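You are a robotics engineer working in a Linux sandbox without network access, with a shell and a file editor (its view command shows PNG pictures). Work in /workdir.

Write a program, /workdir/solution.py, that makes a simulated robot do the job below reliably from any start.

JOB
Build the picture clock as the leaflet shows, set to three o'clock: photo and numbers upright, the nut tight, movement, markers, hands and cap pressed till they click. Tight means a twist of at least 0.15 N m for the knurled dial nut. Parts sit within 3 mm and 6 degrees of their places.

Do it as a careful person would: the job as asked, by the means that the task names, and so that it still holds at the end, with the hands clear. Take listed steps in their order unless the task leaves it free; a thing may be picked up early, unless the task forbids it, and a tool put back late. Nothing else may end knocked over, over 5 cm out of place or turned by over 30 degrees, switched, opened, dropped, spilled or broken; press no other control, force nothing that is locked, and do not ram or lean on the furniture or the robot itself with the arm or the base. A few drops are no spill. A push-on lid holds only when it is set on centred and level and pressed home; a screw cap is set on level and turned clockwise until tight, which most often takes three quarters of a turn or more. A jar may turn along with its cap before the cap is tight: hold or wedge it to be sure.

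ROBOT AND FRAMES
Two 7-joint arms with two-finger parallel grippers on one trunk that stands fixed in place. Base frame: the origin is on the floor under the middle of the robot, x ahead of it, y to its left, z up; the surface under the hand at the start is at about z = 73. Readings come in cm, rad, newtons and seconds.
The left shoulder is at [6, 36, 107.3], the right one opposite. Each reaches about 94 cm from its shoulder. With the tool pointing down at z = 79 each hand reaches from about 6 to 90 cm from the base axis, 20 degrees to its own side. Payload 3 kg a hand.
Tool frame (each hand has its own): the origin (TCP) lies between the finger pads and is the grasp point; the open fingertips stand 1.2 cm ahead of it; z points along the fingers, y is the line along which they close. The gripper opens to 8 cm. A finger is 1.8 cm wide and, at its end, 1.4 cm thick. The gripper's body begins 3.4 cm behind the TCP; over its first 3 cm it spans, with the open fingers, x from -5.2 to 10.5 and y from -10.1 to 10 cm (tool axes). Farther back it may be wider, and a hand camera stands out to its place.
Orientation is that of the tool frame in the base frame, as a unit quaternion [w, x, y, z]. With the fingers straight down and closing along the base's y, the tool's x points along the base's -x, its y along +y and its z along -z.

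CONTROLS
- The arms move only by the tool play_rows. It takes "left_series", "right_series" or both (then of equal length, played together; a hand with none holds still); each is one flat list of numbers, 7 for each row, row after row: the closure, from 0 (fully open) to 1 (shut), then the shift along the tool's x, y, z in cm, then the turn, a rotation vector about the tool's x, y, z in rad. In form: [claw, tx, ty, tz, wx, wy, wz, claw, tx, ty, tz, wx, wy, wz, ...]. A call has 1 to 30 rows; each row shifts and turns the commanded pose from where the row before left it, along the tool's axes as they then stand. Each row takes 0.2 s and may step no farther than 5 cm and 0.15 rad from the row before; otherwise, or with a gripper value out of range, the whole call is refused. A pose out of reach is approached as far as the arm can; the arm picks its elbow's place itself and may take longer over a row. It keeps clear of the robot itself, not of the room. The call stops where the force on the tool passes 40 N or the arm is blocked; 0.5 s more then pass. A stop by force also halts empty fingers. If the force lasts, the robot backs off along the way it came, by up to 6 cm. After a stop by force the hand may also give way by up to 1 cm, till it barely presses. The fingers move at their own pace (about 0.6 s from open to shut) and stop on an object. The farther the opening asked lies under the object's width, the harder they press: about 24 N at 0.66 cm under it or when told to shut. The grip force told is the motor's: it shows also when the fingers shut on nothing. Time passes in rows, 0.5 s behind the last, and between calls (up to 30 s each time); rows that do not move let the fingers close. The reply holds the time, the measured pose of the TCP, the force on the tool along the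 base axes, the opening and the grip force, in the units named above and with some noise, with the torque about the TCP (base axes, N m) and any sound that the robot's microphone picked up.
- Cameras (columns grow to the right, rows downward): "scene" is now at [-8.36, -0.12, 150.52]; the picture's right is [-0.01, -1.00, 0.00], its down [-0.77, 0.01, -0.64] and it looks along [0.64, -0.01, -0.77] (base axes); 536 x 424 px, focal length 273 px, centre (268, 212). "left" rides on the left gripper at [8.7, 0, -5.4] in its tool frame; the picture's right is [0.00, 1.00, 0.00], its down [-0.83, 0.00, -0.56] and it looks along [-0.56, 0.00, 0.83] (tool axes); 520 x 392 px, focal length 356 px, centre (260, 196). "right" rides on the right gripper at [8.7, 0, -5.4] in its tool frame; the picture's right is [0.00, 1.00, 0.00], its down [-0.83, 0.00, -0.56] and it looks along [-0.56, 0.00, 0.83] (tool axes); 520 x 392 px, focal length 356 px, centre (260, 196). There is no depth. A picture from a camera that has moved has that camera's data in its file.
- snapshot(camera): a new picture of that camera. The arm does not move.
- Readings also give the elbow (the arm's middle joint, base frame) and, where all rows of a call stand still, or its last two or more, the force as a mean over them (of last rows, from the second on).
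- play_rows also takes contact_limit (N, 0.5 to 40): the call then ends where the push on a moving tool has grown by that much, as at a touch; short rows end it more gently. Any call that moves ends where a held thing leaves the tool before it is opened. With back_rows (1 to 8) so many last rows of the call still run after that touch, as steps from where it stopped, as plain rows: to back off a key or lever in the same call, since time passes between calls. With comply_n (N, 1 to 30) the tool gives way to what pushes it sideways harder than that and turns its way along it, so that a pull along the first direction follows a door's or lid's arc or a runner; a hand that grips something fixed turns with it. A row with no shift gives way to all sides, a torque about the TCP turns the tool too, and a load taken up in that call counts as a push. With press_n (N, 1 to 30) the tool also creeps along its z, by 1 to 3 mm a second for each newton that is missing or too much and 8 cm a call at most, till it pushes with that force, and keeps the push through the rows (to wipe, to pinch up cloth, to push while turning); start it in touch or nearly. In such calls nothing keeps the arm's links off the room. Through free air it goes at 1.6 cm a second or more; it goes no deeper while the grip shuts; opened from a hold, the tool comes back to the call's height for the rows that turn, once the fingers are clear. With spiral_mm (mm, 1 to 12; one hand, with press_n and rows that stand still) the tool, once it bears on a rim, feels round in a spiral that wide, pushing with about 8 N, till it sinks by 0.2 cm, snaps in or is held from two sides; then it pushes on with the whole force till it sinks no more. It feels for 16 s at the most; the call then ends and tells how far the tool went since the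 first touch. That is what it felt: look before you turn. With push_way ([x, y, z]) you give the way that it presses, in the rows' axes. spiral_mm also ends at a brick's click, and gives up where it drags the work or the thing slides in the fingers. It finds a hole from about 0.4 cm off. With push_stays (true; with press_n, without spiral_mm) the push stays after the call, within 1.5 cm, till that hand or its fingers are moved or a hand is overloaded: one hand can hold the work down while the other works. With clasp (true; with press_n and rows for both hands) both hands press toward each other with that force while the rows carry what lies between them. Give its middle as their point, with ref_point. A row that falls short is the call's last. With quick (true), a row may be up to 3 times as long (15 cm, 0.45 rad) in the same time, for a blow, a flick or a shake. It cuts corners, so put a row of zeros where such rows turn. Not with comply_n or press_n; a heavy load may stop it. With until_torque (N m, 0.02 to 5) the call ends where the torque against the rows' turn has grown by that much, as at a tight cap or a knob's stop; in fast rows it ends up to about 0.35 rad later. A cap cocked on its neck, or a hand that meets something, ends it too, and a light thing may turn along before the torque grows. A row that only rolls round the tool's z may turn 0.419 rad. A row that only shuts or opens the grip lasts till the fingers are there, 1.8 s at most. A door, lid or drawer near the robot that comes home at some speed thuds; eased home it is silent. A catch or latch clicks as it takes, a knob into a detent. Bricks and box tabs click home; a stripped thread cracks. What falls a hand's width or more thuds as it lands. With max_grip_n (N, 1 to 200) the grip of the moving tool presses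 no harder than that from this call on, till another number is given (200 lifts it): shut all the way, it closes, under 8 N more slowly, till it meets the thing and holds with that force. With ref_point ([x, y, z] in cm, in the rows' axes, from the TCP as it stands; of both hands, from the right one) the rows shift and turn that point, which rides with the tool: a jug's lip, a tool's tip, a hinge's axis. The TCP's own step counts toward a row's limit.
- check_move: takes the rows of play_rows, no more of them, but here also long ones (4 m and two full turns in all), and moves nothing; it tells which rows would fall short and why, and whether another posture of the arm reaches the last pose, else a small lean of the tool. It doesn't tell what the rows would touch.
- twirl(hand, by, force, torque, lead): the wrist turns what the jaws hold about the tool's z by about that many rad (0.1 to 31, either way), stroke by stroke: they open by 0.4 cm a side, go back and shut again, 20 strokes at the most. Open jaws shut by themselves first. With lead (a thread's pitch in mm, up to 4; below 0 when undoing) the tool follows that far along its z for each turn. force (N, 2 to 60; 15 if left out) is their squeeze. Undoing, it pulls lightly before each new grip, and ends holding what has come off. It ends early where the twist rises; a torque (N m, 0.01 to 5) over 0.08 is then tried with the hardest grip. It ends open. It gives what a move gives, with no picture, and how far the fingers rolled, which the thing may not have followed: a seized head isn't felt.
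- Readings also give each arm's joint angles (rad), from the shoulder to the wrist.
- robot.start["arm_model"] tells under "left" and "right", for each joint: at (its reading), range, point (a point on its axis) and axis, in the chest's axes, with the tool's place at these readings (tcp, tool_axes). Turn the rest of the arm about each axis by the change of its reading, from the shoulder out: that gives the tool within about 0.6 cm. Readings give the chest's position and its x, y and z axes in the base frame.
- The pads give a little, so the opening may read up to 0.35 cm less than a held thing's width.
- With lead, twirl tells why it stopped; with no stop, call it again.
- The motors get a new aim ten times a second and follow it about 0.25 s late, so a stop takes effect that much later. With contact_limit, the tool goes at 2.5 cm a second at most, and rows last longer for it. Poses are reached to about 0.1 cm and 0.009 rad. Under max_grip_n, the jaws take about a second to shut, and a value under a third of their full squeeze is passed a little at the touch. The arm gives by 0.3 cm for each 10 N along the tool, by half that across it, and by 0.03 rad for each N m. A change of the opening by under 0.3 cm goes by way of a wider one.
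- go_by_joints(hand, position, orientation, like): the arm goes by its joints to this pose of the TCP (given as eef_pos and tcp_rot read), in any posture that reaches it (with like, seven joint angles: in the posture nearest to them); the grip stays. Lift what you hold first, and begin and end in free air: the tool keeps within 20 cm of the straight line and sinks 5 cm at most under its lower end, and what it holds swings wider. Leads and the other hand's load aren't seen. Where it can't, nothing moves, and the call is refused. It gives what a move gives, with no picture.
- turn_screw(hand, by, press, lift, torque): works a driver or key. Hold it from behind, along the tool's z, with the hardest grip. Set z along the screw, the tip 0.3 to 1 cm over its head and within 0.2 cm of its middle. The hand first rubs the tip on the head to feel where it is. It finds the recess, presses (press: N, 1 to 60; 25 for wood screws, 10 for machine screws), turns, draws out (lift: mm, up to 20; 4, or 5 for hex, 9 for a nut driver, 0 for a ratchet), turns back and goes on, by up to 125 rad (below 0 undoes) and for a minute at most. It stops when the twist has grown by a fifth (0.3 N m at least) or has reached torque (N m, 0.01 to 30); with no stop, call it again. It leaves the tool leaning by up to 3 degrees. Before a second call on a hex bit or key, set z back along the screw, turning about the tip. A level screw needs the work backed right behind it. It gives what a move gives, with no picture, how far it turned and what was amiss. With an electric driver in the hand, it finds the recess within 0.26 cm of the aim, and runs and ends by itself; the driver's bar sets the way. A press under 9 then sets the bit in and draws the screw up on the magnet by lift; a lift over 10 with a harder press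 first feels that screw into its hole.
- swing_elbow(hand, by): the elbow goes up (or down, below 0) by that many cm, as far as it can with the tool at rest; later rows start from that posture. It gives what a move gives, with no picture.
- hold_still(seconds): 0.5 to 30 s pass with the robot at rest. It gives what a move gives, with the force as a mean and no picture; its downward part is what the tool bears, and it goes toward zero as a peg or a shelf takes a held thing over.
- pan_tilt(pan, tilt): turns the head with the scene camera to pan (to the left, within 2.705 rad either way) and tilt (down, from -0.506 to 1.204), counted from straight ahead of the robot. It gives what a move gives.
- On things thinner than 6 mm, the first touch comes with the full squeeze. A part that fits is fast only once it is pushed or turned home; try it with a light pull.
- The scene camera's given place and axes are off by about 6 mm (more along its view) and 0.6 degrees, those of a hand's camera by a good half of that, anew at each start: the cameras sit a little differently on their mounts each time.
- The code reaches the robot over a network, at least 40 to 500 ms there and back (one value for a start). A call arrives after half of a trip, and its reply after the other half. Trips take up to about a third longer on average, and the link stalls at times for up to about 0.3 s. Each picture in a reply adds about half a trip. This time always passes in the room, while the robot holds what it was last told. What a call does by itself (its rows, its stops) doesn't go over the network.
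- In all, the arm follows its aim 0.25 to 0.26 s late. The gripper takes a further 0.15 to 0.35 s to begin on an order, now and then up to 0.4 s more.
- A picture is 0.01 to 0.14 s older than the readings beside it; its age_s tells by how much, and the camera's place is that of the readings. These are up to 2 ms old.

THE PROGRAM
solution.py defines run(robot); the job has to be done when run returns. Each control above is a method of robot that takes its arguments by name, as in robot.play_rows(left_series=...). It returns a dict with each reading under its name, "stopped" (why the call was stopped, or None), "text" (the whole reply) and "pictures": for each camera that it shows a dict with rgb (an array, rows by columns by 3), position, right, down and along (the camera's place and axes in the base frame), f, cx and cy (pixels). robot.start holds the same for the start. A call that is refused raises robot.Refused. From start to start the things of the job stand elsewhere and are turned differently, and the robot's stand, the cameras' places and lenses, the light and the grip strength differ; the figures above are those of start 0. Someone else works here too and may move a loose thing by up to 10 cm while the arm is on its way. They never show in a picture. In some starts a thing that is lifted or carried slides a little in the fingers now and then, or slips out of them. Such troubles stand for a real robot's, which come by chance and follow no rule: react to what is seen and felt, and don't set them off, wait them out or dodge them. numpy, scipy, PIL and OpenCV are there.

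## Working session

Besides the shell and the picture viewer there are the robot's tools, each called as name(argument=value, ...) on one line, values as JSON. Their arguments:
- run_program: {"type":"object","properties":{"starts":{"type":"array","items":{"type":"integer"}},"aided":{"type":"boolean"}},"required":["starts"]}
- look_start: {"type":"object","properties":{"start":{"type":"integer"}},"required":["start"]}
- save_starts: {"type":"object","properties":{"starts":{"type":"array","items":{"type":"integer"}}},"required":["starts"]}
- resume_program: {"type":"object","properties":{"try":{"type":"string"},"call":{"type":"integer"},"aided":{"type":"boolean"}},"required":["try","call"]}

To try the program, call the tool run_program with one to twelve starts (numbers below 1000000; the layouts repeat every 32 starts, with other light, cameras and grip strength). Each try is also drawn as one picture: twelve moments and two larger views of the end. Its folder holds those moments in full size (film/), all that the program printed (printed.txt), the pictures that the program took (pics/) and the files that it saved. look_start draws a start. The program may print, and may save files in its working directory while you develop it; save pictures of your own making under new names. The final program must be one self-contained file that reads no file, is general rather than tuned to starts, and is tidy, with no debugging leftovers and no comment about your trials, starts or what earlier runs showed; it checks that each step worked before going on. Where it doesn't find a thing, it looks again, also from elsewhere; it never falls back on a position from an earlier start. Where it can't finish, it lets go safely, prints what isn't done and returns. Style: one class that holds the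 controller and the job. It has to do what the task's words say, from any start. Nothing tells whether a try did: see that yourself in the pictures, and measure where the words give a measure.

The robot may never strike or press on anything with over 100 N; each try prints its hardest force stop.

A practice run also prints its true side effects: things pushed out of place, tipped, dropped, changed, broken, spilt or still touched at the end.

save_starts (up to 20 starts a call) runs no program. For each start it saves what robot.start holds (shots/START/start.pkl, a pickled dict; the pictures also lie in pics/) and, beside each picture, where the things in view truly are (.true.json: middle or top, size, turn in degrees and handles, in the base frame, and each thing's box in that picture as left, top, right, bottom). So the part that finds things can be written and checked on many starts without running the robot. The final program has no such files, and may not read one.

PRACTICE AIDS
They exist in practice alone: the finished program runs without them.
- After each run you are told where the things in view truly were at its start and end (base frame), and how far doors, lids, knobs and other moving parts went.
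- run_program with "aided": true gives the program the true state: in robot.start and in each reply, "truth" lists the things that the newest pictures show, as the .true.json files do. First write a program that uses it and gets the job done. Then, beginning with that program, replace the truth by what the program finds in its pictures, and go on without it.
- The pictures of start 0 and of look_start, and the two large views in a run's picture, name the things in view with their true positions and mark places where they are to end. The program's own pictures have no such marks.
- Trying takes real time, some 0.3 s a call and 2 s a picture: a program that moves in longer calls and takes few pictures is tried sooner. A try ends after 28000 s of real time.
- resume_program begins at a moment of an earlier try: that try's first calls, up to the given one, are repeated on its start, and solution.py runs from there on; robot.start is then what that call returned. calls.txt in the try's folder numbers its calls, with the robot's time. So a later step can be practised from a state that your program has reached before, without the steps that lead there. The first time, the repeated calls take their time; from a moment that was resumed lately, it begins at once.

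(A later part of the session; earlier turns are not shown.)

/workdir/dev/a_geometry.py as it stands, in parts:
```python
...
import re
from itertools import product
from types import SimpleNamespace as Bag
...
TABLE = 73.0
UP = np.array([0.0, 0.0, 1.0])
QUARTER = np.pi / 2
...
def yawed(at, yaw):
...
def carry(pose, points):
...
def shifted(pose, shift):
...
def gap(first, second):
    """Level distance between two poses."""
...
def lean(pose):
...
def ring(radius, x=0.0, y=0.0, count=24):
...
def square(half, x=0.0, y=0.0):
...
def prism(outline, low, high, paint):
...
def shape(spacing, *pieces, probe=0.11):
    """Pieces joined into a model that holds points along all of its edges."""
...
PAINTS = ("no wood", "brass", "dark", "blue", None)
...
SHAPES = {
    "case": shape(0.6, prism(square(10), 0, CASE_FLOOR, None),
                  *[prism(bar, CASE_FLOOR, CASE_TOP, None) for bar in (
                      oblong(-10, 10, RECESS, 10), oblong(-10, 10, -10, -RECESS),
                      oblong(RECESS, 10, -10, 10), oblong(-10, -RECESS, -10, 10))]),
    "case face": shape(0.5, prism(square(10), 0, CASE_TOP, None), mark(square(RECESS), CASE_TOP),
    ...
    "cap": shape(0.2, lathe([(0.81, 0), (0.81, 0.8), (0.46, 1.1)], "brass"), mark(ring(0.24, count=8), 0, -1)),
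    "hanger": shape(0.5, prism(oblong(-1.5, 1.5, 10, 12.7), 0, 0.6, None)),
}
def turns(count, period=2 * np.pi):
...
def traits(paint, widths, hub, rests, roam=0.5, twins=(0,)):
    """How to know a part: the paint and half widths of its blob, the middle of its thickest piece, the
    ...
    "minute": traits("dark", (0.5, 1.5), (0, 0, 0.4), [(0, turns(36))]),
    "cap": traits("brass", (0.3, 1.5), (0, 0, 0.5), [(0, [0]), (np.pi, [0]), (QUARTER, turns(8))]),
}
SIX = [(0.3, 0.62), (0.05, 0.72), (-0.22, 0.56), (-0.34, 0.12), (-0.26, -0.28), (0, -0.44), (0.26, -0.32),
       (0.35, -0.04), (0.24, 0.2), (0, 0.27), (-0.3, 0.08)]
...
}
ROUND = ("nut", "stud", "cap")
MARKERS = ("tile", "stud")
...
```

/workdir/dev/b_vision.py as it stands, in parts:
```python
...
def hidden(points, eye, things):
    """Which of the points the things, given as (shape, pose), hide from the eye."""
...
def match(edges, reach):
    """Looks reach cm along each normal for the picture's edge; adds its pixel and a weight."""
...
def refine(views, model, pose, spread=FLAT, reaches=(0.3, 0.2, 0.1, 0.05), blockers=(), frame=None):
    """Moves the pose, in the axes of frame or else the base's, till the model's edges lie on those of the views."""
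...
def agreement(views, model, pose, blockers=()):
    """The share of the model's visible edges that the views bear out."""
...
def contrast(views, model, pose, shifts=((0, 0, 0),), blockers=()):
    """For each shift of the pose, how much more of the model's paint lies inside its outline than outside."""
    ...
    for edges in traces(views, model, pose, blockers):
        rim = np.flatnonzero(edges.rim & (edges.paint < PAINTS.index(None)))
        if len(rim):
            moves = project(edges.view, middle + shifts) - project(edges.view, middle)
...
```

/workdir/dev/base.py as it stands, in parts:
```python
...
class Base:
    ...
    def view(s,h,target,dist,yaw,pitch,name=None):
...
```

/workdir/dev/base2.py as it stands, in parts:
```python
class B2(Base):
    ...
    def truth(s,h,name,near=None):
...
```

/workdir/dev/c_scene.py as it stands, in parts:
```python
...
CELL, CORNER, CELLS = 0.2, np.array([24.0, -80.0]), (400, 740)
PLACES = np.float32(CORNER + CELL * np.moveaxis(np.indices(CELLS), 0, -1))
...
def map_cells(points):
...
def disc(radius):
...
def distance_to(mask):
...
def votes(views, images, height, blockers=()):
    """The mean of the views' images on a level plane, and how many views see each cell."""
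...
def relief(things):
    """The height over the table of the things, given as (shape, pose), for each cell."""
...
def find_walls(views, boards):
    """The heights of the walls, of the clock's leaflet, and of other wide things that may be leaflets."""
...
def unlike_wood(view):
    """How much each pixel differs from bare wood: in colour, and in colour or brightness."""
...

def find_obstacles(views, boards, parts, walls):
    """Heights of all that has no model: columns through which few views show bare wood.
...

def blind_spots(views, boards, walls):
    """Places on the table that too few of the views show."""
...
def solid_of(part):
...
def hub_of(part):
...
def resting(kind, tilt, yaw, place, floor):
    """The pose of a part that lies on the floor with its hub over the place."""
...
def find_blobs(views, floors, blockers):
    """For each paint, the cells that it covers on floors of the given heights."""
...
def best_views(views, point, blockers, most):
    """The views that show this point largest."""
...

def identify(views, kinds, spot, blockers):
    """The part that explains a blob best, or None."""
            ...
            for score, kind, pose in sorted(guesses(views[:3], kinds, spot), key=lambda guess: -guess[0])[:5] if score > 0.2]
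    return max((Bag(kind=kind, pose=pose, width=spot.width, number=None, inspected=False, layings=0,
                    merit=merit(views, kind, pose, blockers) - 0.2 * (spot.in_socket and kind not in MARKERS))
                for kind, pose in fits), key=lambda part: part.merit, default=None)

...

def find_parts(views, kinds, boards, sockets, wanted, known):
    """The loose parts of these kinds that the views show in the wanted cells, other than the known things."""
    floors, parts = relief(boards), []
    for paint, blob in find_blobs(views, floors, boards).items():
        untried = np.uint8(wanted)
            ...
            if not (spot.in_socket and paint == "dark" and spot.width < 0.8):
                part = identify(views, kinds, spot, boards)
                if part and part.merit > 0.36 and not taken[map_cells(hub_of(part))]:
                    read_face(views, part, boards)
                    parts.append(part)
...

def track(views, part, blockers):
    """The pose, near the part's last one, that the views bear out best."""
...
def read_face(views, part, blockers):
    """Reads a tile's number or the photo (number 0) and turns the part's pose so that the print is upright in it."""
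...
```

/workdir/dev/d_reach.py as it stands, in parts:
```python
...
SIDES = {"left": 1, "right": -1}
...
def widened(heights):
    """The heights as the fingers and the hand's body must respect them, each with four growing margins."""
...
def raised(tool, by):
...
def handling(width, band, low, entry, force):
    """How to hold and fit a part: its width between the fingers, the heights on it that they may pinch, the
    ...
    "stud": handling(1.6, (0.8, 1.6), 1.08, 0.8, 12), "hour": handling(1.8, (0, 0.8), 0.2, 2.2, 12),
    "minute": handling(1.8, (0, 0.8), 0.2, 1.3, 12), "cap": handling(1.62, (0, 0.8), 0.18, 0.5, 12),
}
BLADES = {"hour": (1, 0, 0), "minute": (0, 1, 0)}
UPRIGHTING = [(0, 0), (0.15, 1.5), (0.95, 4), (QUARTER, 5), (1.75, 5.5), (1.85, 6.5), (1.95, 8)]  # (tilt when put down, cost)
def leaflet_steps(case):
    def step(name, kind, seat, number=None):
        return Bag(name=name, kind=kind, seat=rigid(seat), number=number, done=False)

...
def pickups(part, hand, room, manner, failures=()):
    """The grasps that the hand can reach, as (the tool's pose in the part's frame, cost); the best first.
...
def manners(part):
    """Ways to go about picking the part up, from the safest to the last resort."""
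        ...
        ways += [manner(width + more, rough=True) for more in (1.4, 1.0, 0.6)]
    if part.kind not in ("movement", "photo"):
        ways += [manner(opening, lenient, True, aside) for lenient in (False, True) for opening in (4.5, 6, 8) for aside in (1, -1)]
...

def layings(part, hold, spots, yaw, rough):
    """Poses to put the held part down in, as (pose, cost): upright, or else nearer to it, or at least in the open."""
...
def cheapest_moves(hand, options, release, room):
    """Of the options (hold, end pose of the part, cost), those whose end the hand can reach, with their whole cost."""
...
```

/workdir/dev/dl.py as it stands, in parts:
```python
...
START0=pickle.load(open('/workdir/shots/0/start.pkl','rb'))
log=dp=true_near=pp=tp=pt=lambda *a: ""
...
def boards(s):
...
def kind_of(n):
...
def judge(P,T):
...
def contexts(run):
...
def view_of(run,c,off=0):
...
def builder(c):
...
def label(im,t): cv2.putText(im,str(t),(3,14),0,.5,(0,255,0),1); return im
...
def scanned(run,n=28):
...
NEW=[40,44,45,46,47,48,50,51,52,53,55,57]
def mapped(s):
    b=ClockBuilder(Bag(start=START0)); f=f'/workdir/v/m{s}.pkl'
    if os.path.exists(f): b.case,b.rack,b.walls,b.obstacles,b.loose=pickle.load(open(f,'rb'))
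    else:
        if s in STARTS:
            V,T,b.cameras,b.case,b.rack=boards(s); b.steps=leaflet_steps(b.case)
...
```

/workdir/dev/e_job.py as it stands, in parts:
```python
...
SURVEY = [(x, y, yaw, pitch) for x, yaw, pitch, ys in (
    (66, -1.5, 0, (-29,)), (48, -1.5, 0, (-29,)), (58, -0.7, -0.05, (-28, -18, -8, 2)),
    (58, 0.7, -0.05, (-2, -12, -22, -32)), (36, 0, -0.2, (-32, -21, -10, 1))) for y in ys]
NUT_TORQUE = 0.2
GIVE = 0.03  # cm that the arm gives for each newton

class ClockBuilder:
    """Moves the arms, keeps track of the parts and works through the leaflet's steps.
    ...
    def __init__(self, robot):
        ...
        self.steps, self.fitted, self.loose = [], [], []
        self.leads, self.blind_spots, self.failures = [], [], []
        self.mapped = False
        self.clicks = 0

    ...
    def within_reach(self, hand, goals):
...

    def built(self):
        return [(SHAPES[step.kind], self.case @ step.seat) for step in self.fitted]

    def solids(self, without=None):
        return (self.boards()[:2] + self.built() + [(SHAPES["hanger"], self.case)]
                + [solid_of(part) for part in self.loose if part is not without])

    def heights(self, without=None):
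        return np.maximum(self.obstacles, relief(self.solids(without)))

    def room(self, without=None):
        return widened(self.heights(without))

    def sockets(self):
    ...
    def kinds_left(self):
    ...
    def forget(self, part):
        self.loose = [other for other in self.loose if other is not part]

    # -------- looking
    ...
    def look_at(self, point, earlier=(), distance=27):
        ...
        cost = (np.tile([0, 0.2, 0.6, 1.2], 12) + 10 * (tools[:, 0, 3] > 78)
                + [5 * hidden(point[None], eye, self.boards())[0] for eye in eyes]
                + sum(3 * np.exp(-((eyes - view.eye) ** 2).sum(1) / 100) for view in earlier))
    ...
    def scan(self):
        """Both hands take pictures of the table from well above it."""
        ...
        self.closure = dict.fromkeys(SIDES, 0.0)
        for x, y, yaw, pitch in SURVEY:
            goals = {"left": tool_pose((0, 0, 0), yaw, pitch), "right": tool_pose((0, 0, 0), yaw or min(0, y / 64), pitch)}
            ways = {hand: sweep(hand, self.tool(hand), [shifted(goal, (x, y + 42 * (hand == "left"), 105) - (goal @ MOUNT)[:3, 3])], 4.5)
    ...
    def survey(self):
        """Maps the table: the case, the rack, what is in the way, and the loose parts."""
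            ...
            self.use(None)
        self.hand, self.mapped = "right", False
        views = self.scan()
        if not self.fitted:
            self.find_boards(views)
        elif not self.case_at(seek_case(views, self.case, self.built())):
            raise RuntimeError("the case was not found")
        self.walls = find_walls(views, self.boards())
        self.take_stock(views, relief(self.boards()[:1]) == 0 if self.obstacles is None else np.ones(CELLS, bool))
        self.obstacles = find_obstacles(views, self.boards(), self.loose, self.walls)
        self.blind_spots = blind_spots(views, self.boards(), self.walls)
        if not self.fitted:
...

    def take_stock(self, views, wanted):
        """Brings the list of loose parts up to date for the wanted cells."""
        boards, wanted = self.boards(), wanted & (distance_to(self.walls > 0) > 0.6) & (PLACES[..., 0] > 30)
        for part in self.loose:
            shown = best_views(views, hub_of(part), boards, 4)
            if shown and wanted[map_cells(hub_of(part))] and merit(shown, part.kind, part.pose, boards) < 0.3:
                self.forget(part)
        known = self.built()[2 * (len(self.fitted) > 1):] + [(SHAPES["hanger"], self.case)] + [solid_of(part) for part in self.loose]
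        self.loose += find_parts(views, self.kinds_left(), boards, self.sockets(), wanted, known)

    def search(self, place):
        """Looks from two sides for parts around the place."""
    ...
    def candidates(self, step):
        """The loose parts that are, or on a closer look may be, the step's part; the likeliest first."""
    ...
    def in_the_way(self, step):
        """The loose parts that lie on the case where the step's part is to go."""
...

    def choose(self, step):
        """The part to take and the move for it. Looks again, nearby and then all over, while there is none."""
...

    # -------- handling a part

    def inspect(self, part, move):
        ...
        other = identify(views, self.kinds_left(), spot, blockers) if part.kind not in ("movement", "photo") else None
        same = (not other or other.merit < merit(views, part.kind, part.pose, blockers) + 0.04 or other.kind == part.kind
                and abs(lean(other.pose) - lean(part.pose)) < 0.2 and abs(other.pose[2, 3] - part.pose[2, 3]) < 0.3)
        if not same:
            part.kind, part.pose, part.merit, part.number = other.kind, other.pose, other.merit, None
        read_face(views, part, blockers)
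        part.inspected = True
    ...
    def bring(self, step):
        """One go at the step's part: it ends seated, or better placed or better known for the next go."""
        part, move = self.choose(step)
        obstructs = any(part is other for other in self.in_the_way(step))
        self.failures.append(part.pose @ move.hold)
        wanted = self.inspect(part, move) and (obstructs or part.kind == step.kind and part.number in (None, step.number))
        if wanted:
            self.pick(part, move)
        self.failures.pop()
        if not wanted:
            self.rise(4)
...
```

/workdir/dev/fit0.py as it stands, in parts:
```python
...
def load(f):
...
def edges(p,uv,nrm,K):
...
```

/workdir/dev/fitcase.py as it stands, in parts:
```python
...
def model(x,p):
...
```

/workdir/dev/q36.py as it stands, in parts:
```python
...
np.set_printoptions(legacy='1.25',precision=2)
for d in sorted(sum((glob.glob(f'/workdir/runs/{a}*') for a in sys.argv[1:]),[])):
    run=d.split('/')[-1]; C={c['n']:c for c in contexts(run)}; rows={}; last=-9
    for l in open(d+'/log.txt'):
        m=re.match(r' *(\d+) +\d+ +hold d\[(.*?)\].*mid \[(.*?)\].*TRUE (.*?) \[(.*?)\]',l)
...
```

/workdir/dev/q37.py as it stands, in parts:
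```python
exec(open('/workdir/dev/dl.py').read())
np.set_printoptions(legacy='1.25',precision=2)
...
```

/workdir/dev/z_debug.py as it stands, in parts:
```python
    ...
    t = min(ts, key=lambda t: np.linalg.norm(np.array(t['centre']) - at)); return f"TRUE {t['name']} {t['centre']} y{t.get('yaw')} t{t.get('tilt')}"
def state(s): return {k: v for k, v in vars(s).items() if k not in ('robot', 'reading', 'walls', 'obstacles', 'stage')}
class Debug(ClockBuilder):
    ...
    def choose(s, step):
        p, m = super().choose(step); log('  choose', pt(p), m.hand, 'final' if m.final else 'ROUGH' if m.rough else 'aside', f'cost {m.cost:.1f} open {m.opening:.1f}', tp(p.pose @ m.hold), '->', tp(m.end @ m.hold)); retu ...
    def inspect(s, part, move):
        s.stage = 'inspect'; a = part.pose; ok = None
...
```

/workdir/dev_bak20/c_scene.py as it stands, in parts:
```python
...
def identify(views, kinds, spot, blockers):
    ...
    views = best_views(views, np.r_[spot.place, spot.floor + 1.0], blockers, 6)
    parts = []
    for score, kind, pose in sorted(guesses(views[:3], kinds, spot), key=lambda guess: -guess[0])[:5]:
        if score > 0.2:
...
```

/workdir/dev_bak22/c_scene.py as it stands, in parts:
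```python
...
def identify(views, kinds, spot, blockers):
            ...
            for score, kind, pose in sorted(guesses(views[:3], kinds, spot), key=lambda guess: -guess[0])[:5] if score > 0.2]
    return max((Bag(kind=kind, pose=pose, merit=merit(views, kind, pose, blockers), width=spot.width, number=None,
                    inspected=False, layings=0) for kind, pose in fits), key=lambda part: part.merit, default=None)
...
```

View /workdir/v/a.png

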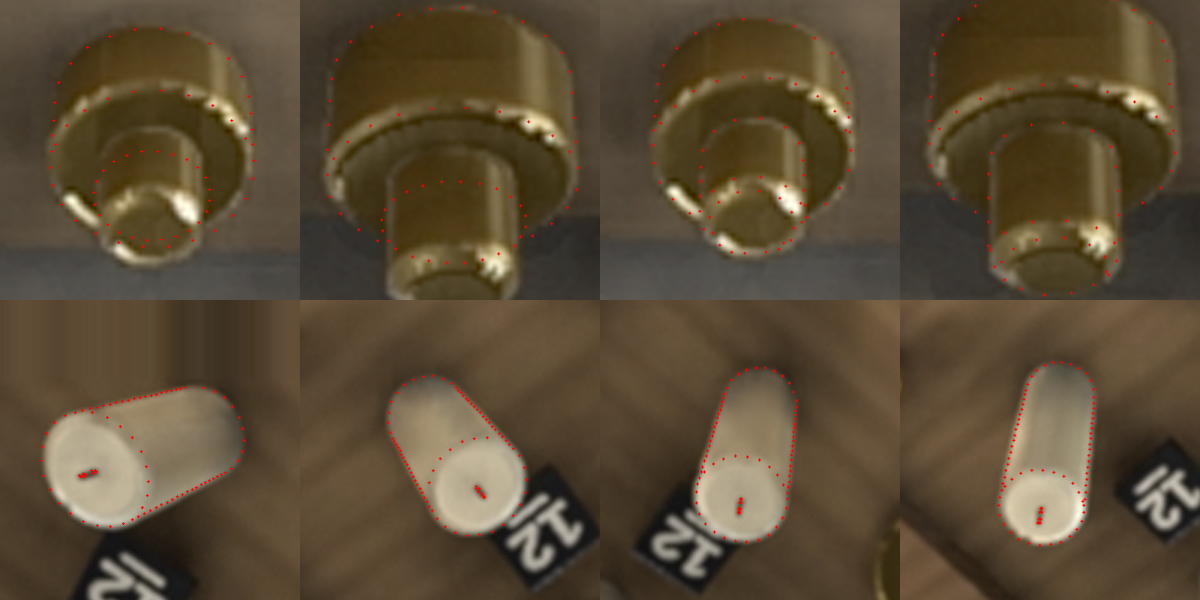

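```bash
cd /workdir; python - <<'E'
from ed import *
sub('b','''        rim = np.flatnonzero(edges.rim & (edges.paint < PAINTS.index(None)))
''','''        world = carry(pose, edges.points)
        backed = hidden(world, 2 * world - edges.view.eye, [(model, pose)] * (len(model.bodies) > 1))
        rim = np.flatnonzero(edges.rim & ~backed & (edges.paint < PAINTS.index(None)))
''')
E
cat > dev/q38.py <<'E'
exec(open('/workdir/dev/dl.py').read())
np.set_printoptions(legacy='1.25',precision=2)
# close-up merits of rival hypotheses for brass parts
H=[('cap',0),('cap',np.pi),('stud',0),('stud',np.pi)]
for d in sorted(sum((glob.glob(f'/workdir/runs/{a}*') for a in sys.argv[1:]),[])):
    run=d.split('/')[-1]; C=contexts(run); seen=0
    for l in open(d+'/log.txt'):
        m=re.match(r' *(\d+) +\d+ +inspect (True|False).*TRUE (.*?) \[(.*?)\].* t(\d+)',l)
        if not m or kind_of(m[3]) not in('cap','stud'): continue
        k=kind_of(m[3]); t=int(m[5]); at=np.array(eval(m[4])); n=int(m[1])
        if t not in(0,180) or at[2]>74.2: continue
        if (k,t)==('stud',0):
            seen+=1
            if seen>1: continue
        cs=[c for c in C if n-4<=c['n']<=n and c['stage']=='inspect'][-2:]; V=[view_of(run,c) for c in cs]; b=builder(cs[-1]); o=[]
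        for kk,tt in H:
            pose=refine(V,SHAPES[kk],resting(kk,tt,0,at,TABLE)); o.append((agreement(V,SHAPES[kk],pose),contrast(V,SHAPES[kk],pose)[0]))
        o=np.array(o); i=H.index((k,np.radians(t))); mm=o.mean(1)
        print(run,k,t,'agr',o[:,0],'con',o[:,1],'lead %.2f'%(mm[i]-np.delete(mm,i).max()))
E
timeout 550 python dev/q38.py 024 027
```

```text
024_start72 cap 0 agr [0.69 0.53 0.38 0.53] con [0.77 0.67 0.19 0.65] lead 0.13
024_start72 stud 0 agr [0.29 0.43 0.73 0.25] con [0.16 0.52 0.76 0.2 ] lead 0.27
024_start72 stud 180 agr [0.54 0.42 0.27 0.67] con [0.57 0.44 0.07 0.57] lead 0.07
024_start76 stud 0 agr [0.69 0.62 0.76 0.44] con [0.81 0.8  0.82 0.74] lead 0.04
024_start76 cap 0 agr [0.77 0.46 0.38 0.56] con [0.68 0.46 0.2  0.64] lead 0.12
024_start83 stud 0 agr [0.31 0.24 0.69 0.26] con [0.19 0.22 0.79 0.24] lead 0.49
024_start83 cap 0 agr [0.77 0.47 0.41 0.59] con [0.81 0.64 0.2  0.74] lead 0.13
024_start88 stud 0 agr [0.38 0.36 0.78 0.3 ] con [0.17 0.25 0.93 0.16] lead 0.55
024_start88 stud 180 agr [0.69 0.46 0.35 0.8 ] con [0.7  0.63 0.07 0.81] lead 0.11
024_start88 cap 0 agr [0.67 0.42 0.37 0.57] con [0.87 0.74 0.21 0.8 ] lead 0.08
027_start104 stud 0 agr [0.3  0.34 0.72 0.4 ] con [0.23 0.26 0.92 0.72] lead 0.26
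027_start104 cap 0 agr [0.81 0.49 0.39 0.59] con [0.81 0.61 0.21 0.76] lead 0.14
027_start67 stud 0 agr [0.3  0.54 0.71 0.4 ] con [0.2  0.81 0.85 0.77] lead 0.10
027_start67 cap 0 agr [0.79 0.35 0.41 0.58] con [0.64 0.21 0.21 0.63] lead 0.11
027_start67 stud 180 agr [0.65 0.49 0.45 0.73] con [0.81 0.71 0.15 0.9 ] lead 0.08
027_start70 stud 0 agr [0.44 0.51 0.75 0.39] con [0.58 0.71 0.78 0.67] lead 0.15
027_start71 stud 0 agr [0.51 0.45 0.61 0.4 ] con [0.87 0.84 0.88 0.9 ] lead 0.05
027_start71 cap 0 agr [0.81 0.48 0.41 0.61] con [0.83 0.59 0.23 0.79] lead 0.12
027_start92 stud 0 agr [0.31 0.25 0.7  0.29] con [0.23 0.38 0.58 0.42] lead 0.28
027_start92 cap 0 agr [0.73 0.4  0.32 0.55] con [0.62 0.4  0.15 0.63] lead 0.08
027_start92 cap 0 agr [0.75 0.46 0.39 0.57] con [0.71 0.56 0.22 0.67] lead 0.11
027_start92 cap 0 agr [0.67 0.45 0.44 0.55] con [0.82 0.7  0.12 0.75] lead 0.09
027_start92 cap 0 agr [0.76 0.55 0.39 0.57] con [0.7  0.62 0.2  0.66] lead 0.12
027_start92 cap 0 agr [0.66 0.47 0.4  0.57] con [0.79 0.69 0.11 0.71] lead 0.08
027_start92 cap 0 agr [0.63 0.4  0.35 0.51] con [0.77 0.68 0.1  0.67] lead 0.11
027_start92 cap 0 agr [0.7  0.46 0.43 0.53] con [0.82 0.72 0.11 0.77] lead 0.11
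027_start95 stud 0 agr [0.29 0.28 0.74 0.39] con [0.17 0.3  0.8  0.66] lead 0.24
027_start95 cap 0 agr [0.71 0.45 0.41 0.53] con [0.82 0.7  0.2  0.73] lead 0.14
```

```bash
cd /workdir; python - <<'E'
from ed import *
sub('a','''    "hanger": shape(''','''    "candle": shape(0.4, prism(ring(1.1), 0, 8.0, "no wood"), prism(square(0.04), 8.0, 8.8, None), probe=0.3),
    "hanger": shape(''')
sub('a','''    "cap": traits("brass", (0.3, 1.5), (0, 0, 0.5), [(0, [0]), (np.pi, [0]), (QUARTER, turns(8))]),
''','''    "cap": traits("brass", (0.3, 1.5), (0, 0, 0.5), [(0, [0]), (np.pi, [0]), (QUARTER, turns(8))]),
    "candle": traits("no wood", (0.5, 1.5), (0, 0, 4), [(0, [0])]),
''')
sub('a','ROUND = ("nut", "stud", "cap")','ROUND = ("nut", "stud", "cap", "candle")')
sub('c','''def identify(views''','''def new_part(kind, pose, likeness, width):
    return Bag(kind=kind, pose=pose, home=pose, merit=likeness, width=width, number=None, inspected=False, layings=0)


def identify(views''')
sub('c','''    return max((Bag(kind=kind, pose=pose, width=spot.width, number=None, inspected=False, layings=0,
                    merit=merit(views, kind, pose, blockers) - 0.2 * (spot.in_socket and kind not in MARKERS))
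                for kind, pose in fits), key=lambda part: part.merit, default=None)''',
'''    return max((new_part(kind, pose, merit(views, kind, pose, blockers) - 0.2 * (spot.in_socket and kind not in MARKERS), spot.width)
                for kind, pose in fits), key=lambda part: part.merit, default=None)''')
sub('c','''def track(views''','''def find_candles(views, obstacles, boards):
    """The tall thin obstacles that are candles. They stand close to the parts, so their exact places matter."""
    labels, total = ndimage.label(obstacles > 7)
    for blob in (labels == k + 1 for k in range(total)):
        if blob.sum() * CELL ** 2 < 12:
            pose = yawed((*PLACES[blob].mean(0), TABLE), 0)
            shown = best_views(views, pose[:3, 3] + 6 * UP, boards, 6)
            pose = refine(shown, SHAPES["candle"], pose, (1, 1, 0, 0, 0, 0), (0.7, 0.4, 0.2, 0.1), boards)
            if agreement(shown, SHAPES["candle"], pose, boards) > 0.3:
                yield new_part("candle", pose, agreement(shown, SHAPES["candle"], pose, boards), 1.1)


def track(views''')
E
cat > dev/q39.py <<'E'
exec(open('/workdir/dev/dl.py').read())
np.set_printoptions(legacy='1.25',precision=2)
for run in sys.argv[1:]:
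    s=int(run.split('start')[1])
    if run.startswith('016'):
        V,T,cams,case,rack=boards(s); b=ClockBuilder(Bag(start=START0)); b.case,b.rack,b.cameras=case,rack,cams; b.steps=leaflet_steps(case)
    else:
        V,b=scanned(run); f=open(f'/workdir/runs/{run}/truth.pkl','rb'); T={}
        while True:
            try: n,ts=pickle.load(f)
            except EOFError: break
            if n>44: break
            for t in ts: T[(t['name'],tuple(t['centre']))]=t
        T=list(T.values())
    b.walls=find_walls(V,b.boards()); b.take_stock(V,relief(b.boards()[:1])==0); b.obstacles=find_obstacles(V,b.boards(),b.loose,b.walls)
    C=list(find_candles(V,b.obstacles,b.boards()))
    for p in b.loose: p.views=0
    print(run,s%32,'candles',[(c.pose[:2,3],round(c.merit,2)) for c in C]); judge(b.loose,T); sys.stdout.flush()
    pickle.dump((b.case,b.rack,b.walls,b.obstacles,b.loose,C),open(f'/workdir/v/n{s}.pkl','wb'))
E
A=$(ls runs | grep "^016\|^020\|^024\|^027" | tr '\n' ' '); echo $A | xargs -n 18 -P2 sh -c 'python dev/q39.py "$@" > v/o_$1.txt 2>&1' _ ; cat v/o_0*.txt | grep -v "extra \[\]" | cut -c1-170
```

```text
Still running in the background as job /tmp/bash_jobs.1000/9ccaf4827acb (pid 9957).
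```

```bash
cd /workdir; cat v/o_0*.txt | grep -v "extra \[\]" | sed 's/array//g; s/np.float[0-9]*//g' | tr '\n' '|' | sed 's/|0/\n0/g; s/  */ /g; s/(.minute., 0, [0-9, .-]*),* *//g; s/| extra \[\]//' | cut -c1-230
```

```text
016_start32 0 candles [(([60.98, 39.44]), 0.68), (([69.97, 39.45]), 0.66)]| BAD photo [79.2, -43.1, 73.7] 0 -> photo 0 0.27 0 0.77 0 | good 17 [0.48 0.51 0.58 0.6 ] err 0.14
016_start33 1 candles [(([66.05, 29.53]), 0.58), (([75.03, 29.54]), 0.52)]| good 18 [0.47 0.47 0.53 0.53] err 0.11
016_start35 3 candles [(([66.02, 24.44]), 0.62), (([74.96, 24.42]), 0.56)]| MISS cap [50.9, -58.7, 73.6] 0| good 17 [0.59 0.59 0.6 0.64] err 0.2
016_start41 9 candles [(([65.99, 29.5 ]), 0.58), (([74.95, 29.5 ]), 0.47)]| extra []| good 18 [0.51 0.54 0.6 0.61] err 0.11
016_start42 10 candles [(([60.97, 49.44]), 0.63), (([69.94, 49.42]), 0.65)]| good 18 [0.56 0.56 0.57 0.58] err 0.13
016_start43 11 candles [(([66.01, 19.56]), 0.58), (([75.01, 19.57]), 0.61)]| BAD photo [51.1, -63.8, 73.7] 0 -> photo 0 0.36 0 0.79 0 | BAD stud [80.0, 15.5, 73.8] 0 -> cap 90 0.13 0 0.49 0 | extra []| good 16 [0.53 0.54 0.55 0.56
016_start49 17 candles [(([60.99, 39.42]), 0.67), (([70. , 39.43]), 0.57)]| BAD cap [65.8, -24.2, 73.6] 0 -> stud 180 0.06 0 0.57 0 | good 17 [0.48 0.57 0.58 0.58] err 0.12
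016_start54 22 candles [(([60.99, 39.43]), 0.64), (([69.99, 39.43]), 0.59)]| good 18 [0.5 0.64 0.64 0.64] err 0.11
016_start56 24 candles [(([61.01, 39.45]), 0.66), (([70. , 39.43]), 0.61)]| good 18 [0.63 0.64 0.64 0.64] err 0.12
016_start58 26 candles [(([65.97, 24.47]), 0.57), (([74.96, 24.46]), 0.54)]| BAD nut [66.1, -61.1, 73.4] 0 -> cap 0 0.41 0 0.37 0 | extra [('nut', 90, 66, -60, 0.44)]| good 17 [0.55 0.56 0.57 0.59] err 0.17
016_start59 27 candles [(([60.96, 39.48]), 0.64), (([69.96, 39.49]), 0.6)]| good 18 [0.61 0.62 0.63 0.64] err 0.09
016_start61 29 candles [(([60.99, 39.49]), 0.66), (([69.97, 39.52]), 0.58)]| good 18 [0.65 0.66 0.67 0.67] err 0.09
020_start40 8 candles [(([65.99, 39.41]), 0.64), (([75. , 39.42]), 0.59)]| extra []| good 18 [0.47 0.56 0.57 0.57] err 0.2
020_start44 12 candles [(([65.97, 24.43]), 0.61), (([74.92, 24.45]), 0.46)]| good 18 [0.51 0.55 0.55 0.56] err 0.1
020_start45 13 candles [(([65.97, 24.54]), 0.63), (([74.94, 24.56]), 0.5)]| BAD cap [53.1, -43.8, 73.6] 0 -> stud 180 0.02 0 0.63 0 | good 17 [0.57 0.59 0.61 0.61] err 0.16
020_start46 14 candles [(([60.98, 29.53]), 0.68), (([69.98, 29.55]), 0.62)]| extra []| good 18 [0.37 0.54 0.56 0.56] err 0.13
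020_start47 15 candles [(([66. , 19.47]), 0.62), (([75.01, 19.48]), 0.58)]| extra [('hour', 0, 89, 54, 0.4), ('tile', 49, 87, 63, 0.38), ]| good 18 [0.51 0.52 0.54 0.55] err 0.11
020_start48 16 candles [(([61.03, 24.54]), 0.64), (([70.02, 24.52]), 0.63)]| extra []| good 18 [0.58 0.6 0.6 0.61] err 0.14
020_start50 18 candles [(([60.98, 19.52]), 0.54), (([70.02, 19.52]), 0.56)]| good 18 [0.51 0.53 0.54 0.55] err 0.13
020_start51 19 candles [(([61.03, 39.53]), 0.62), (([70. , 39.55]), 0.58)]| good 18 [0.57 0.58 0.61 0.61] err 0.14
020_start52 20 candles [(([65.99, 29.49]), 0.62), (([74.97, 29.48]), 0.47)]| good 18 [0.58 0.62 0.63 0.64] err 0.13
020_start53 21 candles [(([71.07, 29.46]), 0.47), (([79.95, 29.42]), 0.54)]| good 18 [0.57 0.58 0.6 0.62] err 0.22
020_start55 23 candles [(([60.99, 29.47]), 0.62), (([69.97, 29.49]), 0.57)]| BAD cap [74.7, -41.8, 73.6] 0 -> stud 180 0.05 0 0.65 0 | good 17 [0.6 0.6 0.65 0.65] err 0.17
020_start57 25 candles [(([65.99, 24.56]), 0.68), (([74.97, 24.58]), 0.64)]| extra []| good 18 [0.57 0.58 0.58 0.59] err 0.11
024_start72 8 candles [(([65.97, 39.52]), 0.6), (([74.97, 39.5 ]), 0.57)]| MISS tile [75.6, 28.5, 73.9] 48| BAD stud [70.3, 39.5, 73.8] 0 -> stud 63 0.53 0 0.41 0 | good 16 [0.49 0.54 0.55 0.56] err 0.17
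024_start76 12 candles [(([65.98, 24.45]), 0.67), (([74.99, 24.46]), 0.55)]| extra []| good 18 [0.54 0.54 0.55 0.55] err 0.15
024_start83 19 candles [(([61.01, 39.54]), 0.66), (([69.99, 39.54]), 0.53)]| good 18 [0.53 0.55 0.56 0.57] err 0.14
024_start88 24 candles [(([61.04, 39.5 ]), 0.64), (([70.04, 39.52]), 0.57)]| good 18 [0.55 0.59 0.6 0.6 ] err 0.11
027_start104 8 candles [(([66.06, 39.53]), 0.55), (([74.98, 39.48]), 0.5)]| BAD cap [79.1, -17.3, 73.6] 0 -> stud 180 0.08 0 0.51 0 | good 17 [0.6 0.61 0.63 0.64] err 0.12
027_start67 3 candles [(([66.01, 24.51]), 0.62), (([75.03, 24.51]), 0.59)]| BAD photo [83.6, -53.0, 73.7] 0 -> photo 0 0.27 0 0.8 0 | good 17 [0.54 0.54 0.56 0.57] err 0.14
027_start70 6 candles [(([61.01, 29.51]), 0.56), (([69.95, 29.52]), 0.52)]| MISS tile [52.8, 0.2, 73.9] 48| good 17 [0.55 0.55 0.56 0.58] err 0.14
027_start71 7 candles [(([66.05, 29.47]), 0.63), (([74.99, 29.46]), 0.52)]| BAD cap [80.0, -36.0, 73.6] 0 -> stud 180 0.1 0 0.52 0 | good 17 [0.46 0.58 0.61 0.62] err 0.13
027_start92 28 candles [(([66.01, 19.5 ]), 0.64), (([75.03, 19.51]), 0.58)]| BAD cap [75.3, -58.3, 73.6] 0 -> cap 90 0.46 0 0.55 0 | good 17 [0.56 0.57 0.57 0.58] err 0.17
027_start94 30 candles [(([66.02, 34.5 ]), 0.6), (([75.03, 34.51]), 0.59)]| good 18 [0.54 0.54 0.54 0.55] err 0.11
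027_start95 31 candles [(([60.97, 39.49]), 0.63), (([70. , 39.48]), 0.57)]| good 18 [0.42 0.5 0.51 0.53] err 0.18|
```

```bash
cd /workdir; python - <<'E'
from ed import *
sub('c','pose=pose, home=pose, merit','pose=pose, merit')
sub('e','''        self.take_stock(views, relief(self.boards()[:1]) == 0 if self.obstacles is None else np.ones(CELLS, bool))
        self.obstacles = find_obstacles(views, self.boards(), self.loose, self.walls)
''','''        self.loose = [part for part in self.loose if part.kind != "candle"]
        self.take_stock(views, relief(self.boards()[:1]) == 0 if self.obstacles is None else np.ones(CELLS, bool))
        obstacles = find_obstacles(views, self.boards(), self.loose, self.walls)
        candles = list(find_candles(views, obstacles, self.boards()))
        self.obstacles = np.where(distance_to(relief(map(solid_of, candles)) > 0) < 1.6, self.walls, obstacles)
        self.loose += candles
        self.candle_homes = self.candle_homes or [candle.pose[:2, 3] for candle in candles]
''')
sub('e','self.leads, self.blind_spots, self.failures = [], [], []','self.leads, self.blind_spots, self.failures, self.candle_homes = [], [], [], []')
sub('e','''        self.loose = [other for other in self.loose if other is not part]
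''','''        """Takes the part off the list. The map can't do without a candle, and has to be made anew."""
        self.loose = [other for other in self.loose if other is not part]
        self.mapped &= part.kind != "candle"
''')
sub('e','''    def solids(self, without=None):
        return (self.boards()[:2] + self.built() + [(SHAPES["hanger"], self.case)]
                + [solid_of(part) for part in self.loose if part is not without])

    def heights(self, without=None):
        return np.maximum(self.obstacles, relief(self.solids(without)))

    def room(self, without=None):
        return widened(self.heights(without))
''','''    def solids(self, *without):
        return (self.boards()[:2] + self.built() + [(SHAPES["hanger"], self.case)]
                + [solid_of(part) for part in self.loose if not any(part is other for other in without)])

    def heights(self, *without):
        return np.maximum(self.obstacles, relief(self.solids(*without)))

    def room(self):
        return widened(self.heights())
''')
sub('d','''"cap": handling(1.62, (0, 0.8), 0.18, 0.5, 12),
''','''"cap": handling(1.62, (0, 0.8), 0.18, 0.5, 12),
    "candle": handling(2.2, (6.0, 7.8), 5.8, 0, 0),
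''')
sub('d','if part.kind not in ("movement", "photo"):','if part.kind not in ("movement", "photo", "candle"):')
s=open('/workdir/dev/dl.py').read()
s=s[:s.index('def mapped(s):')]+'''def mapped(s):
    b=ClockBuilder(Bag(start=START0)); b.case,b.rack,b.walls,o,b.loose,C=pickle.load(open(f'/workdir/v/n{s}.pkl','rb'))
    b.obstacles=np.where(distance_to(relief(map(solid_of,C))>0)<1.6,b.walls,o); b.loose+=C; b.candle_homes=[c.pose[:2,3] for c in C]
    b.steps=leaflet_steps(b.case); return b
'''
open('/workdir/dev/dl.py','w').write(s)
E
cat > dev/q40.py <<'E'
exec(open('/workdir/dev/dl.py').read())
np.set_printoptions(legacy='1.25',precision=1)
for s,at in eval(sys.argv[1]):
    b=mapped(s); p=min(b.loose,key=lambda p:np.hypot(*(hub_of(p)[:2]-at[:2])))
    if len(at)>2: p.pose=resting(p.kind,at[2],at[3],np.array(at[:2]),TABLE)
    def best(room):
        for k,m in enumerate(manners(p)):
            c=[(c,h,round(np.degrees(np.arcsin((p.pose@t)[2,0])))) for h in SIDES for t,c in pickups(p,h,room,m)[:1]]
            if c: return f"m{k}{'L'*m.lenient}{'R'*m.rough}{'A'*abs(m.aside)}:{min(c)[0]:.1f}{min(c)[1][0]}{min(c)[2]}"
        return '-'
    print(s,p.kind,hub_of(p),round(np.degrees(lean(p.pose))),best(widened(b.heights(p))))
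    for c in [c for c in b.loose if c.kind=='candle']:
        o=[best(widened(b.heights(p,c)))]
        for d in ring(3.8,count=8):
            o.append(best(widened(np.maximum(b.heights(p,c),relief([(SHAPES['candle'],shifted(c.pose,(*d,0)))])))))
        print('   ',c.pose[:2,3],*o,flush=True)
E
(timeout 570 python dev/q40.py "[(104,(70.3,39.5)),(94,(70.4,35.3)),(52,(66,33))]" > v/o1.txt 2>&1 &  timeout 570 python dev/q40.py "[(46,(67,27.8)),(88,(65.5,38.8,1.57,.54))]" > v/o2.txt 2>&1; wait); cat v/o1.txt v/o2.txt
```

```text
104 stud [70.4 39.5 74.2] 0 -
    [66.1 39.5] m0:2.5l20 m10LRA:5.2l37 m0:5.2l37 m0:5.7l46 m0:3.3l20 m0:2.9l11 m2L:4.9l11 m10LRA:4.7l0 -
    [75.  39.5] m0:4.3l37 m2L:4.3l11 m1:4.8l46 m0:5.7l46 m3RA:4.0l37 - - m2L:4.3l11 m2L:3.0l20
94 tile [70.4 35.3 74.2] 0 -
    [66.  34.5] m0:3.1l20 - - m3LR:4.8l11 m3LR:3.3l-11 m3LR:4.3l0 m0:3.1l20 - -
    [75.  34.5] m3LR:4.7l11 m3LR:4.7l11 m17LRA:5.8l37 - - - - - m3LR:4.7l11
52 candle [66.  29.5 77. ] 0 m0:0.0l0
    [66.  29.5] m0:0.0l0 m0:0.0l0 m0:0.0l0 m0:0.0l0 m0:0.0l0 m0:0.0l0 m0:0.0l0 m0:0.0l0 m0:0.0l0
    [75.  29.5] m0:0.0l0 m0:0.0l0 m0:0.0l0 m0:0.0l0 m0:0.0l0 m0:0.0l0 m0:0.0l0 m0:0.0l0 m0:0.0l0
46 stud [67.  27.8 73.9] 63 m3LR:7.0l37
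    [61.  29.5] m3LR:2.5l32 m3LR:3.3l32 m3LR:2.7l32 m3LR:3.0l37 m3LR:4.4l37 m3LR:4.6l23 m3LR:4.7l18 m14LRA:6.3l46 -
    [70.  29.6] m0:0.2l28 m3LR:2.4l28 m0:0.7l32 m0:0.3l32 m0:0.7l32 m3LR:6.9l37 - m13LRA:3.0l0 m3LR:3.5l-5
88 candle [65.5 38.8 74.1] 90 -
    [62.1 36.7] - - - - - - - - -
    [70.  39.5] m2L:3.0l0 m3LR:3.8l-9 - - - - - - m2L:3.0l0
```

```bash
cd /workdir; python - <<'E'
from ed import *
swap('c','def find_obstacles(','def blind_spots','''def find_columns(views, boards):
    """Heights of what stands on the table: columns through which few views show wood by its colour, and by its brightness too."""
    images = [unlike_wood(view) for view in views]
    heights, column = np.zeros(CELLS + (2,), np.float32), np.ones(CELLS + (2,), bool)
    least = np.where(votes(views, images, 0.2, boards)[1] > 5, 0.35, 0.7)[..., None]
    for height in np.arange(0.2, 13, 1.0):
        shares, count = votes(views, images, height, boards)
        shares[count == 0] = height > 1
        column &= shares > least
        heights[column & (shares > 0.7)] = height + 1.0
    return heights


def find_obstacles(columns, boards, parts, walls):
    """Heights of all that has no model. Shiny things show by their brightness alone, as shadows do; they count if they are wide."""
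    plain, shiny, taken = columns[..., 0], 3.8 * (columns[..., 1] > 3), relief(map(solid_of, parts))
    known = (distance_to((walls > 0) | (relief(boards[:1]) > 0)) < 3.0) | (relief(boards) > 0)
    known |= (distance_to(taken > 0) < np.where(plain < 7, 1.2, 0.6)) | (distance_to(taken > 7) < 1.6)
    plain, shiny = (cv2.morphologyEx(np.float32(layer * ~known), cv2.MORPH_OPEN, disc(radius))
                    for layer, radius in ((plain, 0.6), (shiny, 1.2)))
    return np.max([plain, shiny, walls], 0)


''')
swap('e','        self.loose = [part for part in self.loose if part.kind != "candle"]','        if not self.fitted:\n            views += self.close','''        columns = find_columns(views, self.boards())
        candles = list(find_candles(views, find_obstacles(columns, self.boards(), [], self.walls), self.boards()))
        self.candle_homes = self.candle_homes or [candle.pose[:2, 3] for candle in candles]
        self.loose = [part for part in self.loose if part.kind != "candle"] + candles
        self.take_stock(views, relief(self.boards()[:1]) == 0 if self.obstacles is None else np.ones(CELLS, bool))
        self.obstacles = find_obstacles(columns, self.boards(), self.loose, self.walls)
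        self.blind_spots = blind_spots(views, self.boards(), self.walls)
''')
swap('e','    def take_stock(','    def search(','''    def take_stock(self, views, wanted):
        """Brings the list of loose parts up to date for the wanted cells."""
        screens, wanted = self.screens(), wanted & (distance_to(self.walls > 0) > 0.6) & (PLACES[..., 0] > 30)
        for part in self.loose:
            shown = best_views(views, hub_of(part), screens, 4) if part.kind != "candle" else []
            if shown and wanted[map_cells(hub_of(part))] and merit(shown, part.kind, part.pose, screens) < 0.3:
                self.forget(part)
        known = self.built()[2 * (len(self.fitted) > 1):] + [(SHAPES["hanger"], self.case)] + [solid_of(part) for part in self.loose]
        self.loose += find_parts(views, self.kinds_left(), relief(self.boards()), screens, self.sockets(), wanted, known)

''')
sub('e','''    def built(self):''','''    def screens(self):
        """What parts can hide behind."""
        return self.boards() + [solid_of(part) for part in self.loose if part.kind == "candle"]

    def built(self):''')
sub('e','hidden(point[None], eye, self.boards())[0]','hidden(point[None], eye, self.screens())[0]')
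sub('c','def find_parts(views, kinds, boards, sockets, wanted, known):','def find_parts(views, kinds, floors, blockers, sockets, wanted, known):')
sub('c','''    floors, parts = relief(boards), []
    for paint, blob in find_blobs(views, floors, boards).items():''','''    parts = []
    for paint, blob in find_blobs(views, floors, blockers).items():''')
sub('c','part = identify(views, kinds, spot, boards)','part = identify(views, kinds, spot, blockers)')
sub('c','read_face(views, part, boards)','read_face(views, part, blockers)')
# choosing
swap('e','    def choose(self, step):','    # -------- handling a part','''    def candle_shifts(self, candle, part):
        """Moves that set a candle a little off its place, so that a hand can get at the part beside it."""
        home = min(self.candle_homes, key=lambda place: np.linalg.norm(place - candle.pose[:2, 3]))
        untouched = np.linalg.norm(home - candle.pose[:2, 3]) < 1
        heights, others, ends = self.heights(candle), self.heights(candle, part), []
        for place in ring(CANDLE_SHIFT, *home, count=12):
            end = shifted(candle.pose, np.r_[place - candle.pose[:2, 3], 0])
            if distance_to(heights > 0)[map_cells(place)] > 1.8:
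                cost = access(part, np.maximum(others, relief([(SHAPES["candle"], end)])), self.failures)
                ends.append((end, min(cost, 30 if untouched else np.inf) - 0.2 * gap(end, part.pose)))
        room, manner, moves = widened(heights), manners(candle)[0], []
        for hand in SIDES:
            options = [(hold, end, cost + more) for hold, cost in pickups(candle, hand, room, manner, self.failures) for end, more in ends]
            moves += [Bag(final=False, **vars(move), **vars(manner)) for move in cheapest_moves(hand, options, manner.opening, room)]
        return moves

    def clearings(self, part, step):
        """For a part that no hand can get at: (neighbour, move) that would make room for one."""
        near = [other for other in self.loose if other is not part and gap(other.pose, part.pose) < 11]
        candles = [other for other in near if other.kind == "candle"]
        for other in near:
            if other.kind != "candle" and access(part, self.heights(part, other), self.failures) < np.inf:
                yield from ((other, move) for move in self.moves(other, step))
        if candles and access(part, self.heights(part, *candles), self.failures) < np.inf:
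            yield from sorted(((candle, move) for candle in candles for move in self.candle_shifts(candle, part)),
                              key=lambda option: option[1].cost)

    def options(self, step):
        """(part, move, whether the move only makes room) that would bring the step on; the best first."""
        blocking, parts = self.in_the_way(step), self.candidates(step)
        for part in blocking + parts:
            yield from ((part, move, bool(blocking)) for move in self.moves(part, step) if not blocking or part is blocking[0])
        for part in blocking or [part for part in parts if part.kind == step.kind and part.merit > 0.44]:
            yield from ((other, move, True) for other, move in self.clearings(part, step))

    def choose(self, step):
        """The best option that the arm can carry out. Looks again, nearby and then all over, while there is none."""
        tried = None
        while True:
            while self.leads:
                known = list(self.loose)
                self.search(self.leads.pop(0))
                if any(part.kind == step.kind and not any(part is old for old in known) for part in self.loose):
                    self.leads = []
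            stock = [id(part) for part in self.loose]
            for part, move, makes_room in self.options(step) if stock != tried else ():
                grasp, end = part.pose @ move.hold, move.end @ move.hold
                if self.within_reach(move.hand, [raised(grasp, 7), grasp, raised(grasp, 7), raised(end, 6), end]):
                    return part, move, makes_room
            tried = stock
            if self.blind_spots:
                self.leads, self.blind_spots = self.blind_spots, []
            elif step.surveys < 2:
                step.surveys, tried = step.surveys + 1, None
                self.survey()
            else:
                raise LookupError("its part is not to be found within reach")

''')
sub('d','number=number, done=False)','number=number, surveys=0, done=False)')
sub('d','''def layings(''','''def access(part, heights, failures):
    """The cost of the safest way to pinch the part among these heights; infinite if there is none."""
    room = widened(heights)
    for rank, manner in enumerate(manner for manner in manners(part) if not manner.aside):
        costs = [cost for hand in SIDES for _, cost in pickups(part, hand, room, manner, failures)]
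        if costs:
            return 2 * rank + min(costs)
    return np.inf


def layings(''')
sub('e','''        part, move = self.choose(step)
        obstructs = any(part is other for other in self.in_the_way(step))
''','''        part, move, makes_room = self.choose(step)
''')
sub('e','(obstructs or part.kind == step.kind and part.number in (None, step.number))','(makes_room or part.kind == step.kind and part.number in (None, step.number))')
sub('e','''        self.failures.pop()
        if not wanted:''','''        if wanted or part.kind == step.kind:
            self.failures.pop()
        if not wanted:''')
sub('e','GIVE = 0.03','CANDLE_SHIFT = 3.6\nGIVE = 0.03')
sub('e','''        self.hand, self.mapped = "right", False
        views = self.scan()
''','''        self.hand, self.mapped = "right", False
        for part in self.loose:
            part.inspected = False
        views = self.scan()
''')
sub('e','''        for x, y, yaw, pitch in SURVEY:
''','''        for x, y, yaw, pitch in np.add(SURVEY, next(self.offsets)):
''')
sub('e','''        self.mapped = False
        self.clicks = 0''','''        self.offsets = cycle([(0, 0, 0, 0), (-2, 5, 0, 0), (3, 2, 0, 0)])
        self.mapped = False
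        self.clicks = 0''')
sub('a','from itertools import product','from itertools import cycle, product')
sub('e','other.merit < merit(views, part.kind, part.pose, blockers) + 0.04 or other.kind == part.kind\n                and abs','other.merit < merit(views, part.kind, part.pose, blockers) + 0.01 + 0.1 * np.linalg.norm(hub_of(other) - hub_of(part))\n                or other.kind == part.kind and abs')
sub('z',"p, m = super().choose(step);","p, m, r = super().choose(step);")
sub('z',"m.hand, 'final' if","m.hand, 'ROOM' * r, 'OFF' * abs(m.aside), 'final' if")
sub('z',"return p, m\n","return p, m, r\n")
sub('z',"'obstacles', 'stage')","'obstacles', 'stage', 'offsets')")
E
grep -n "def inspect" -A24 dev/e_job.py | tail -9
```

```text
448-                or other.kind == part.kind and abs(lean(other.pose) - lean(part.pose)) < 0.2 and abs(other.pose[2, 3] - part.pose[2, 3]) < 0.3)
449-        if not same:
450-            part.kind, part.pose, part.merit, part.number = other.kind, other.pose, other.merit, None
451-        read_face(views, part, blockers)
452-        part.inspected = True
453-        return same and part.number == number and np.linalg.norm(turn_between(before, part.pose)) < 0.3
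454-
455-    def pick(self, part, move):
456-        goal, how = part.pose @ move.hold, HANDLING[part.kind]
```

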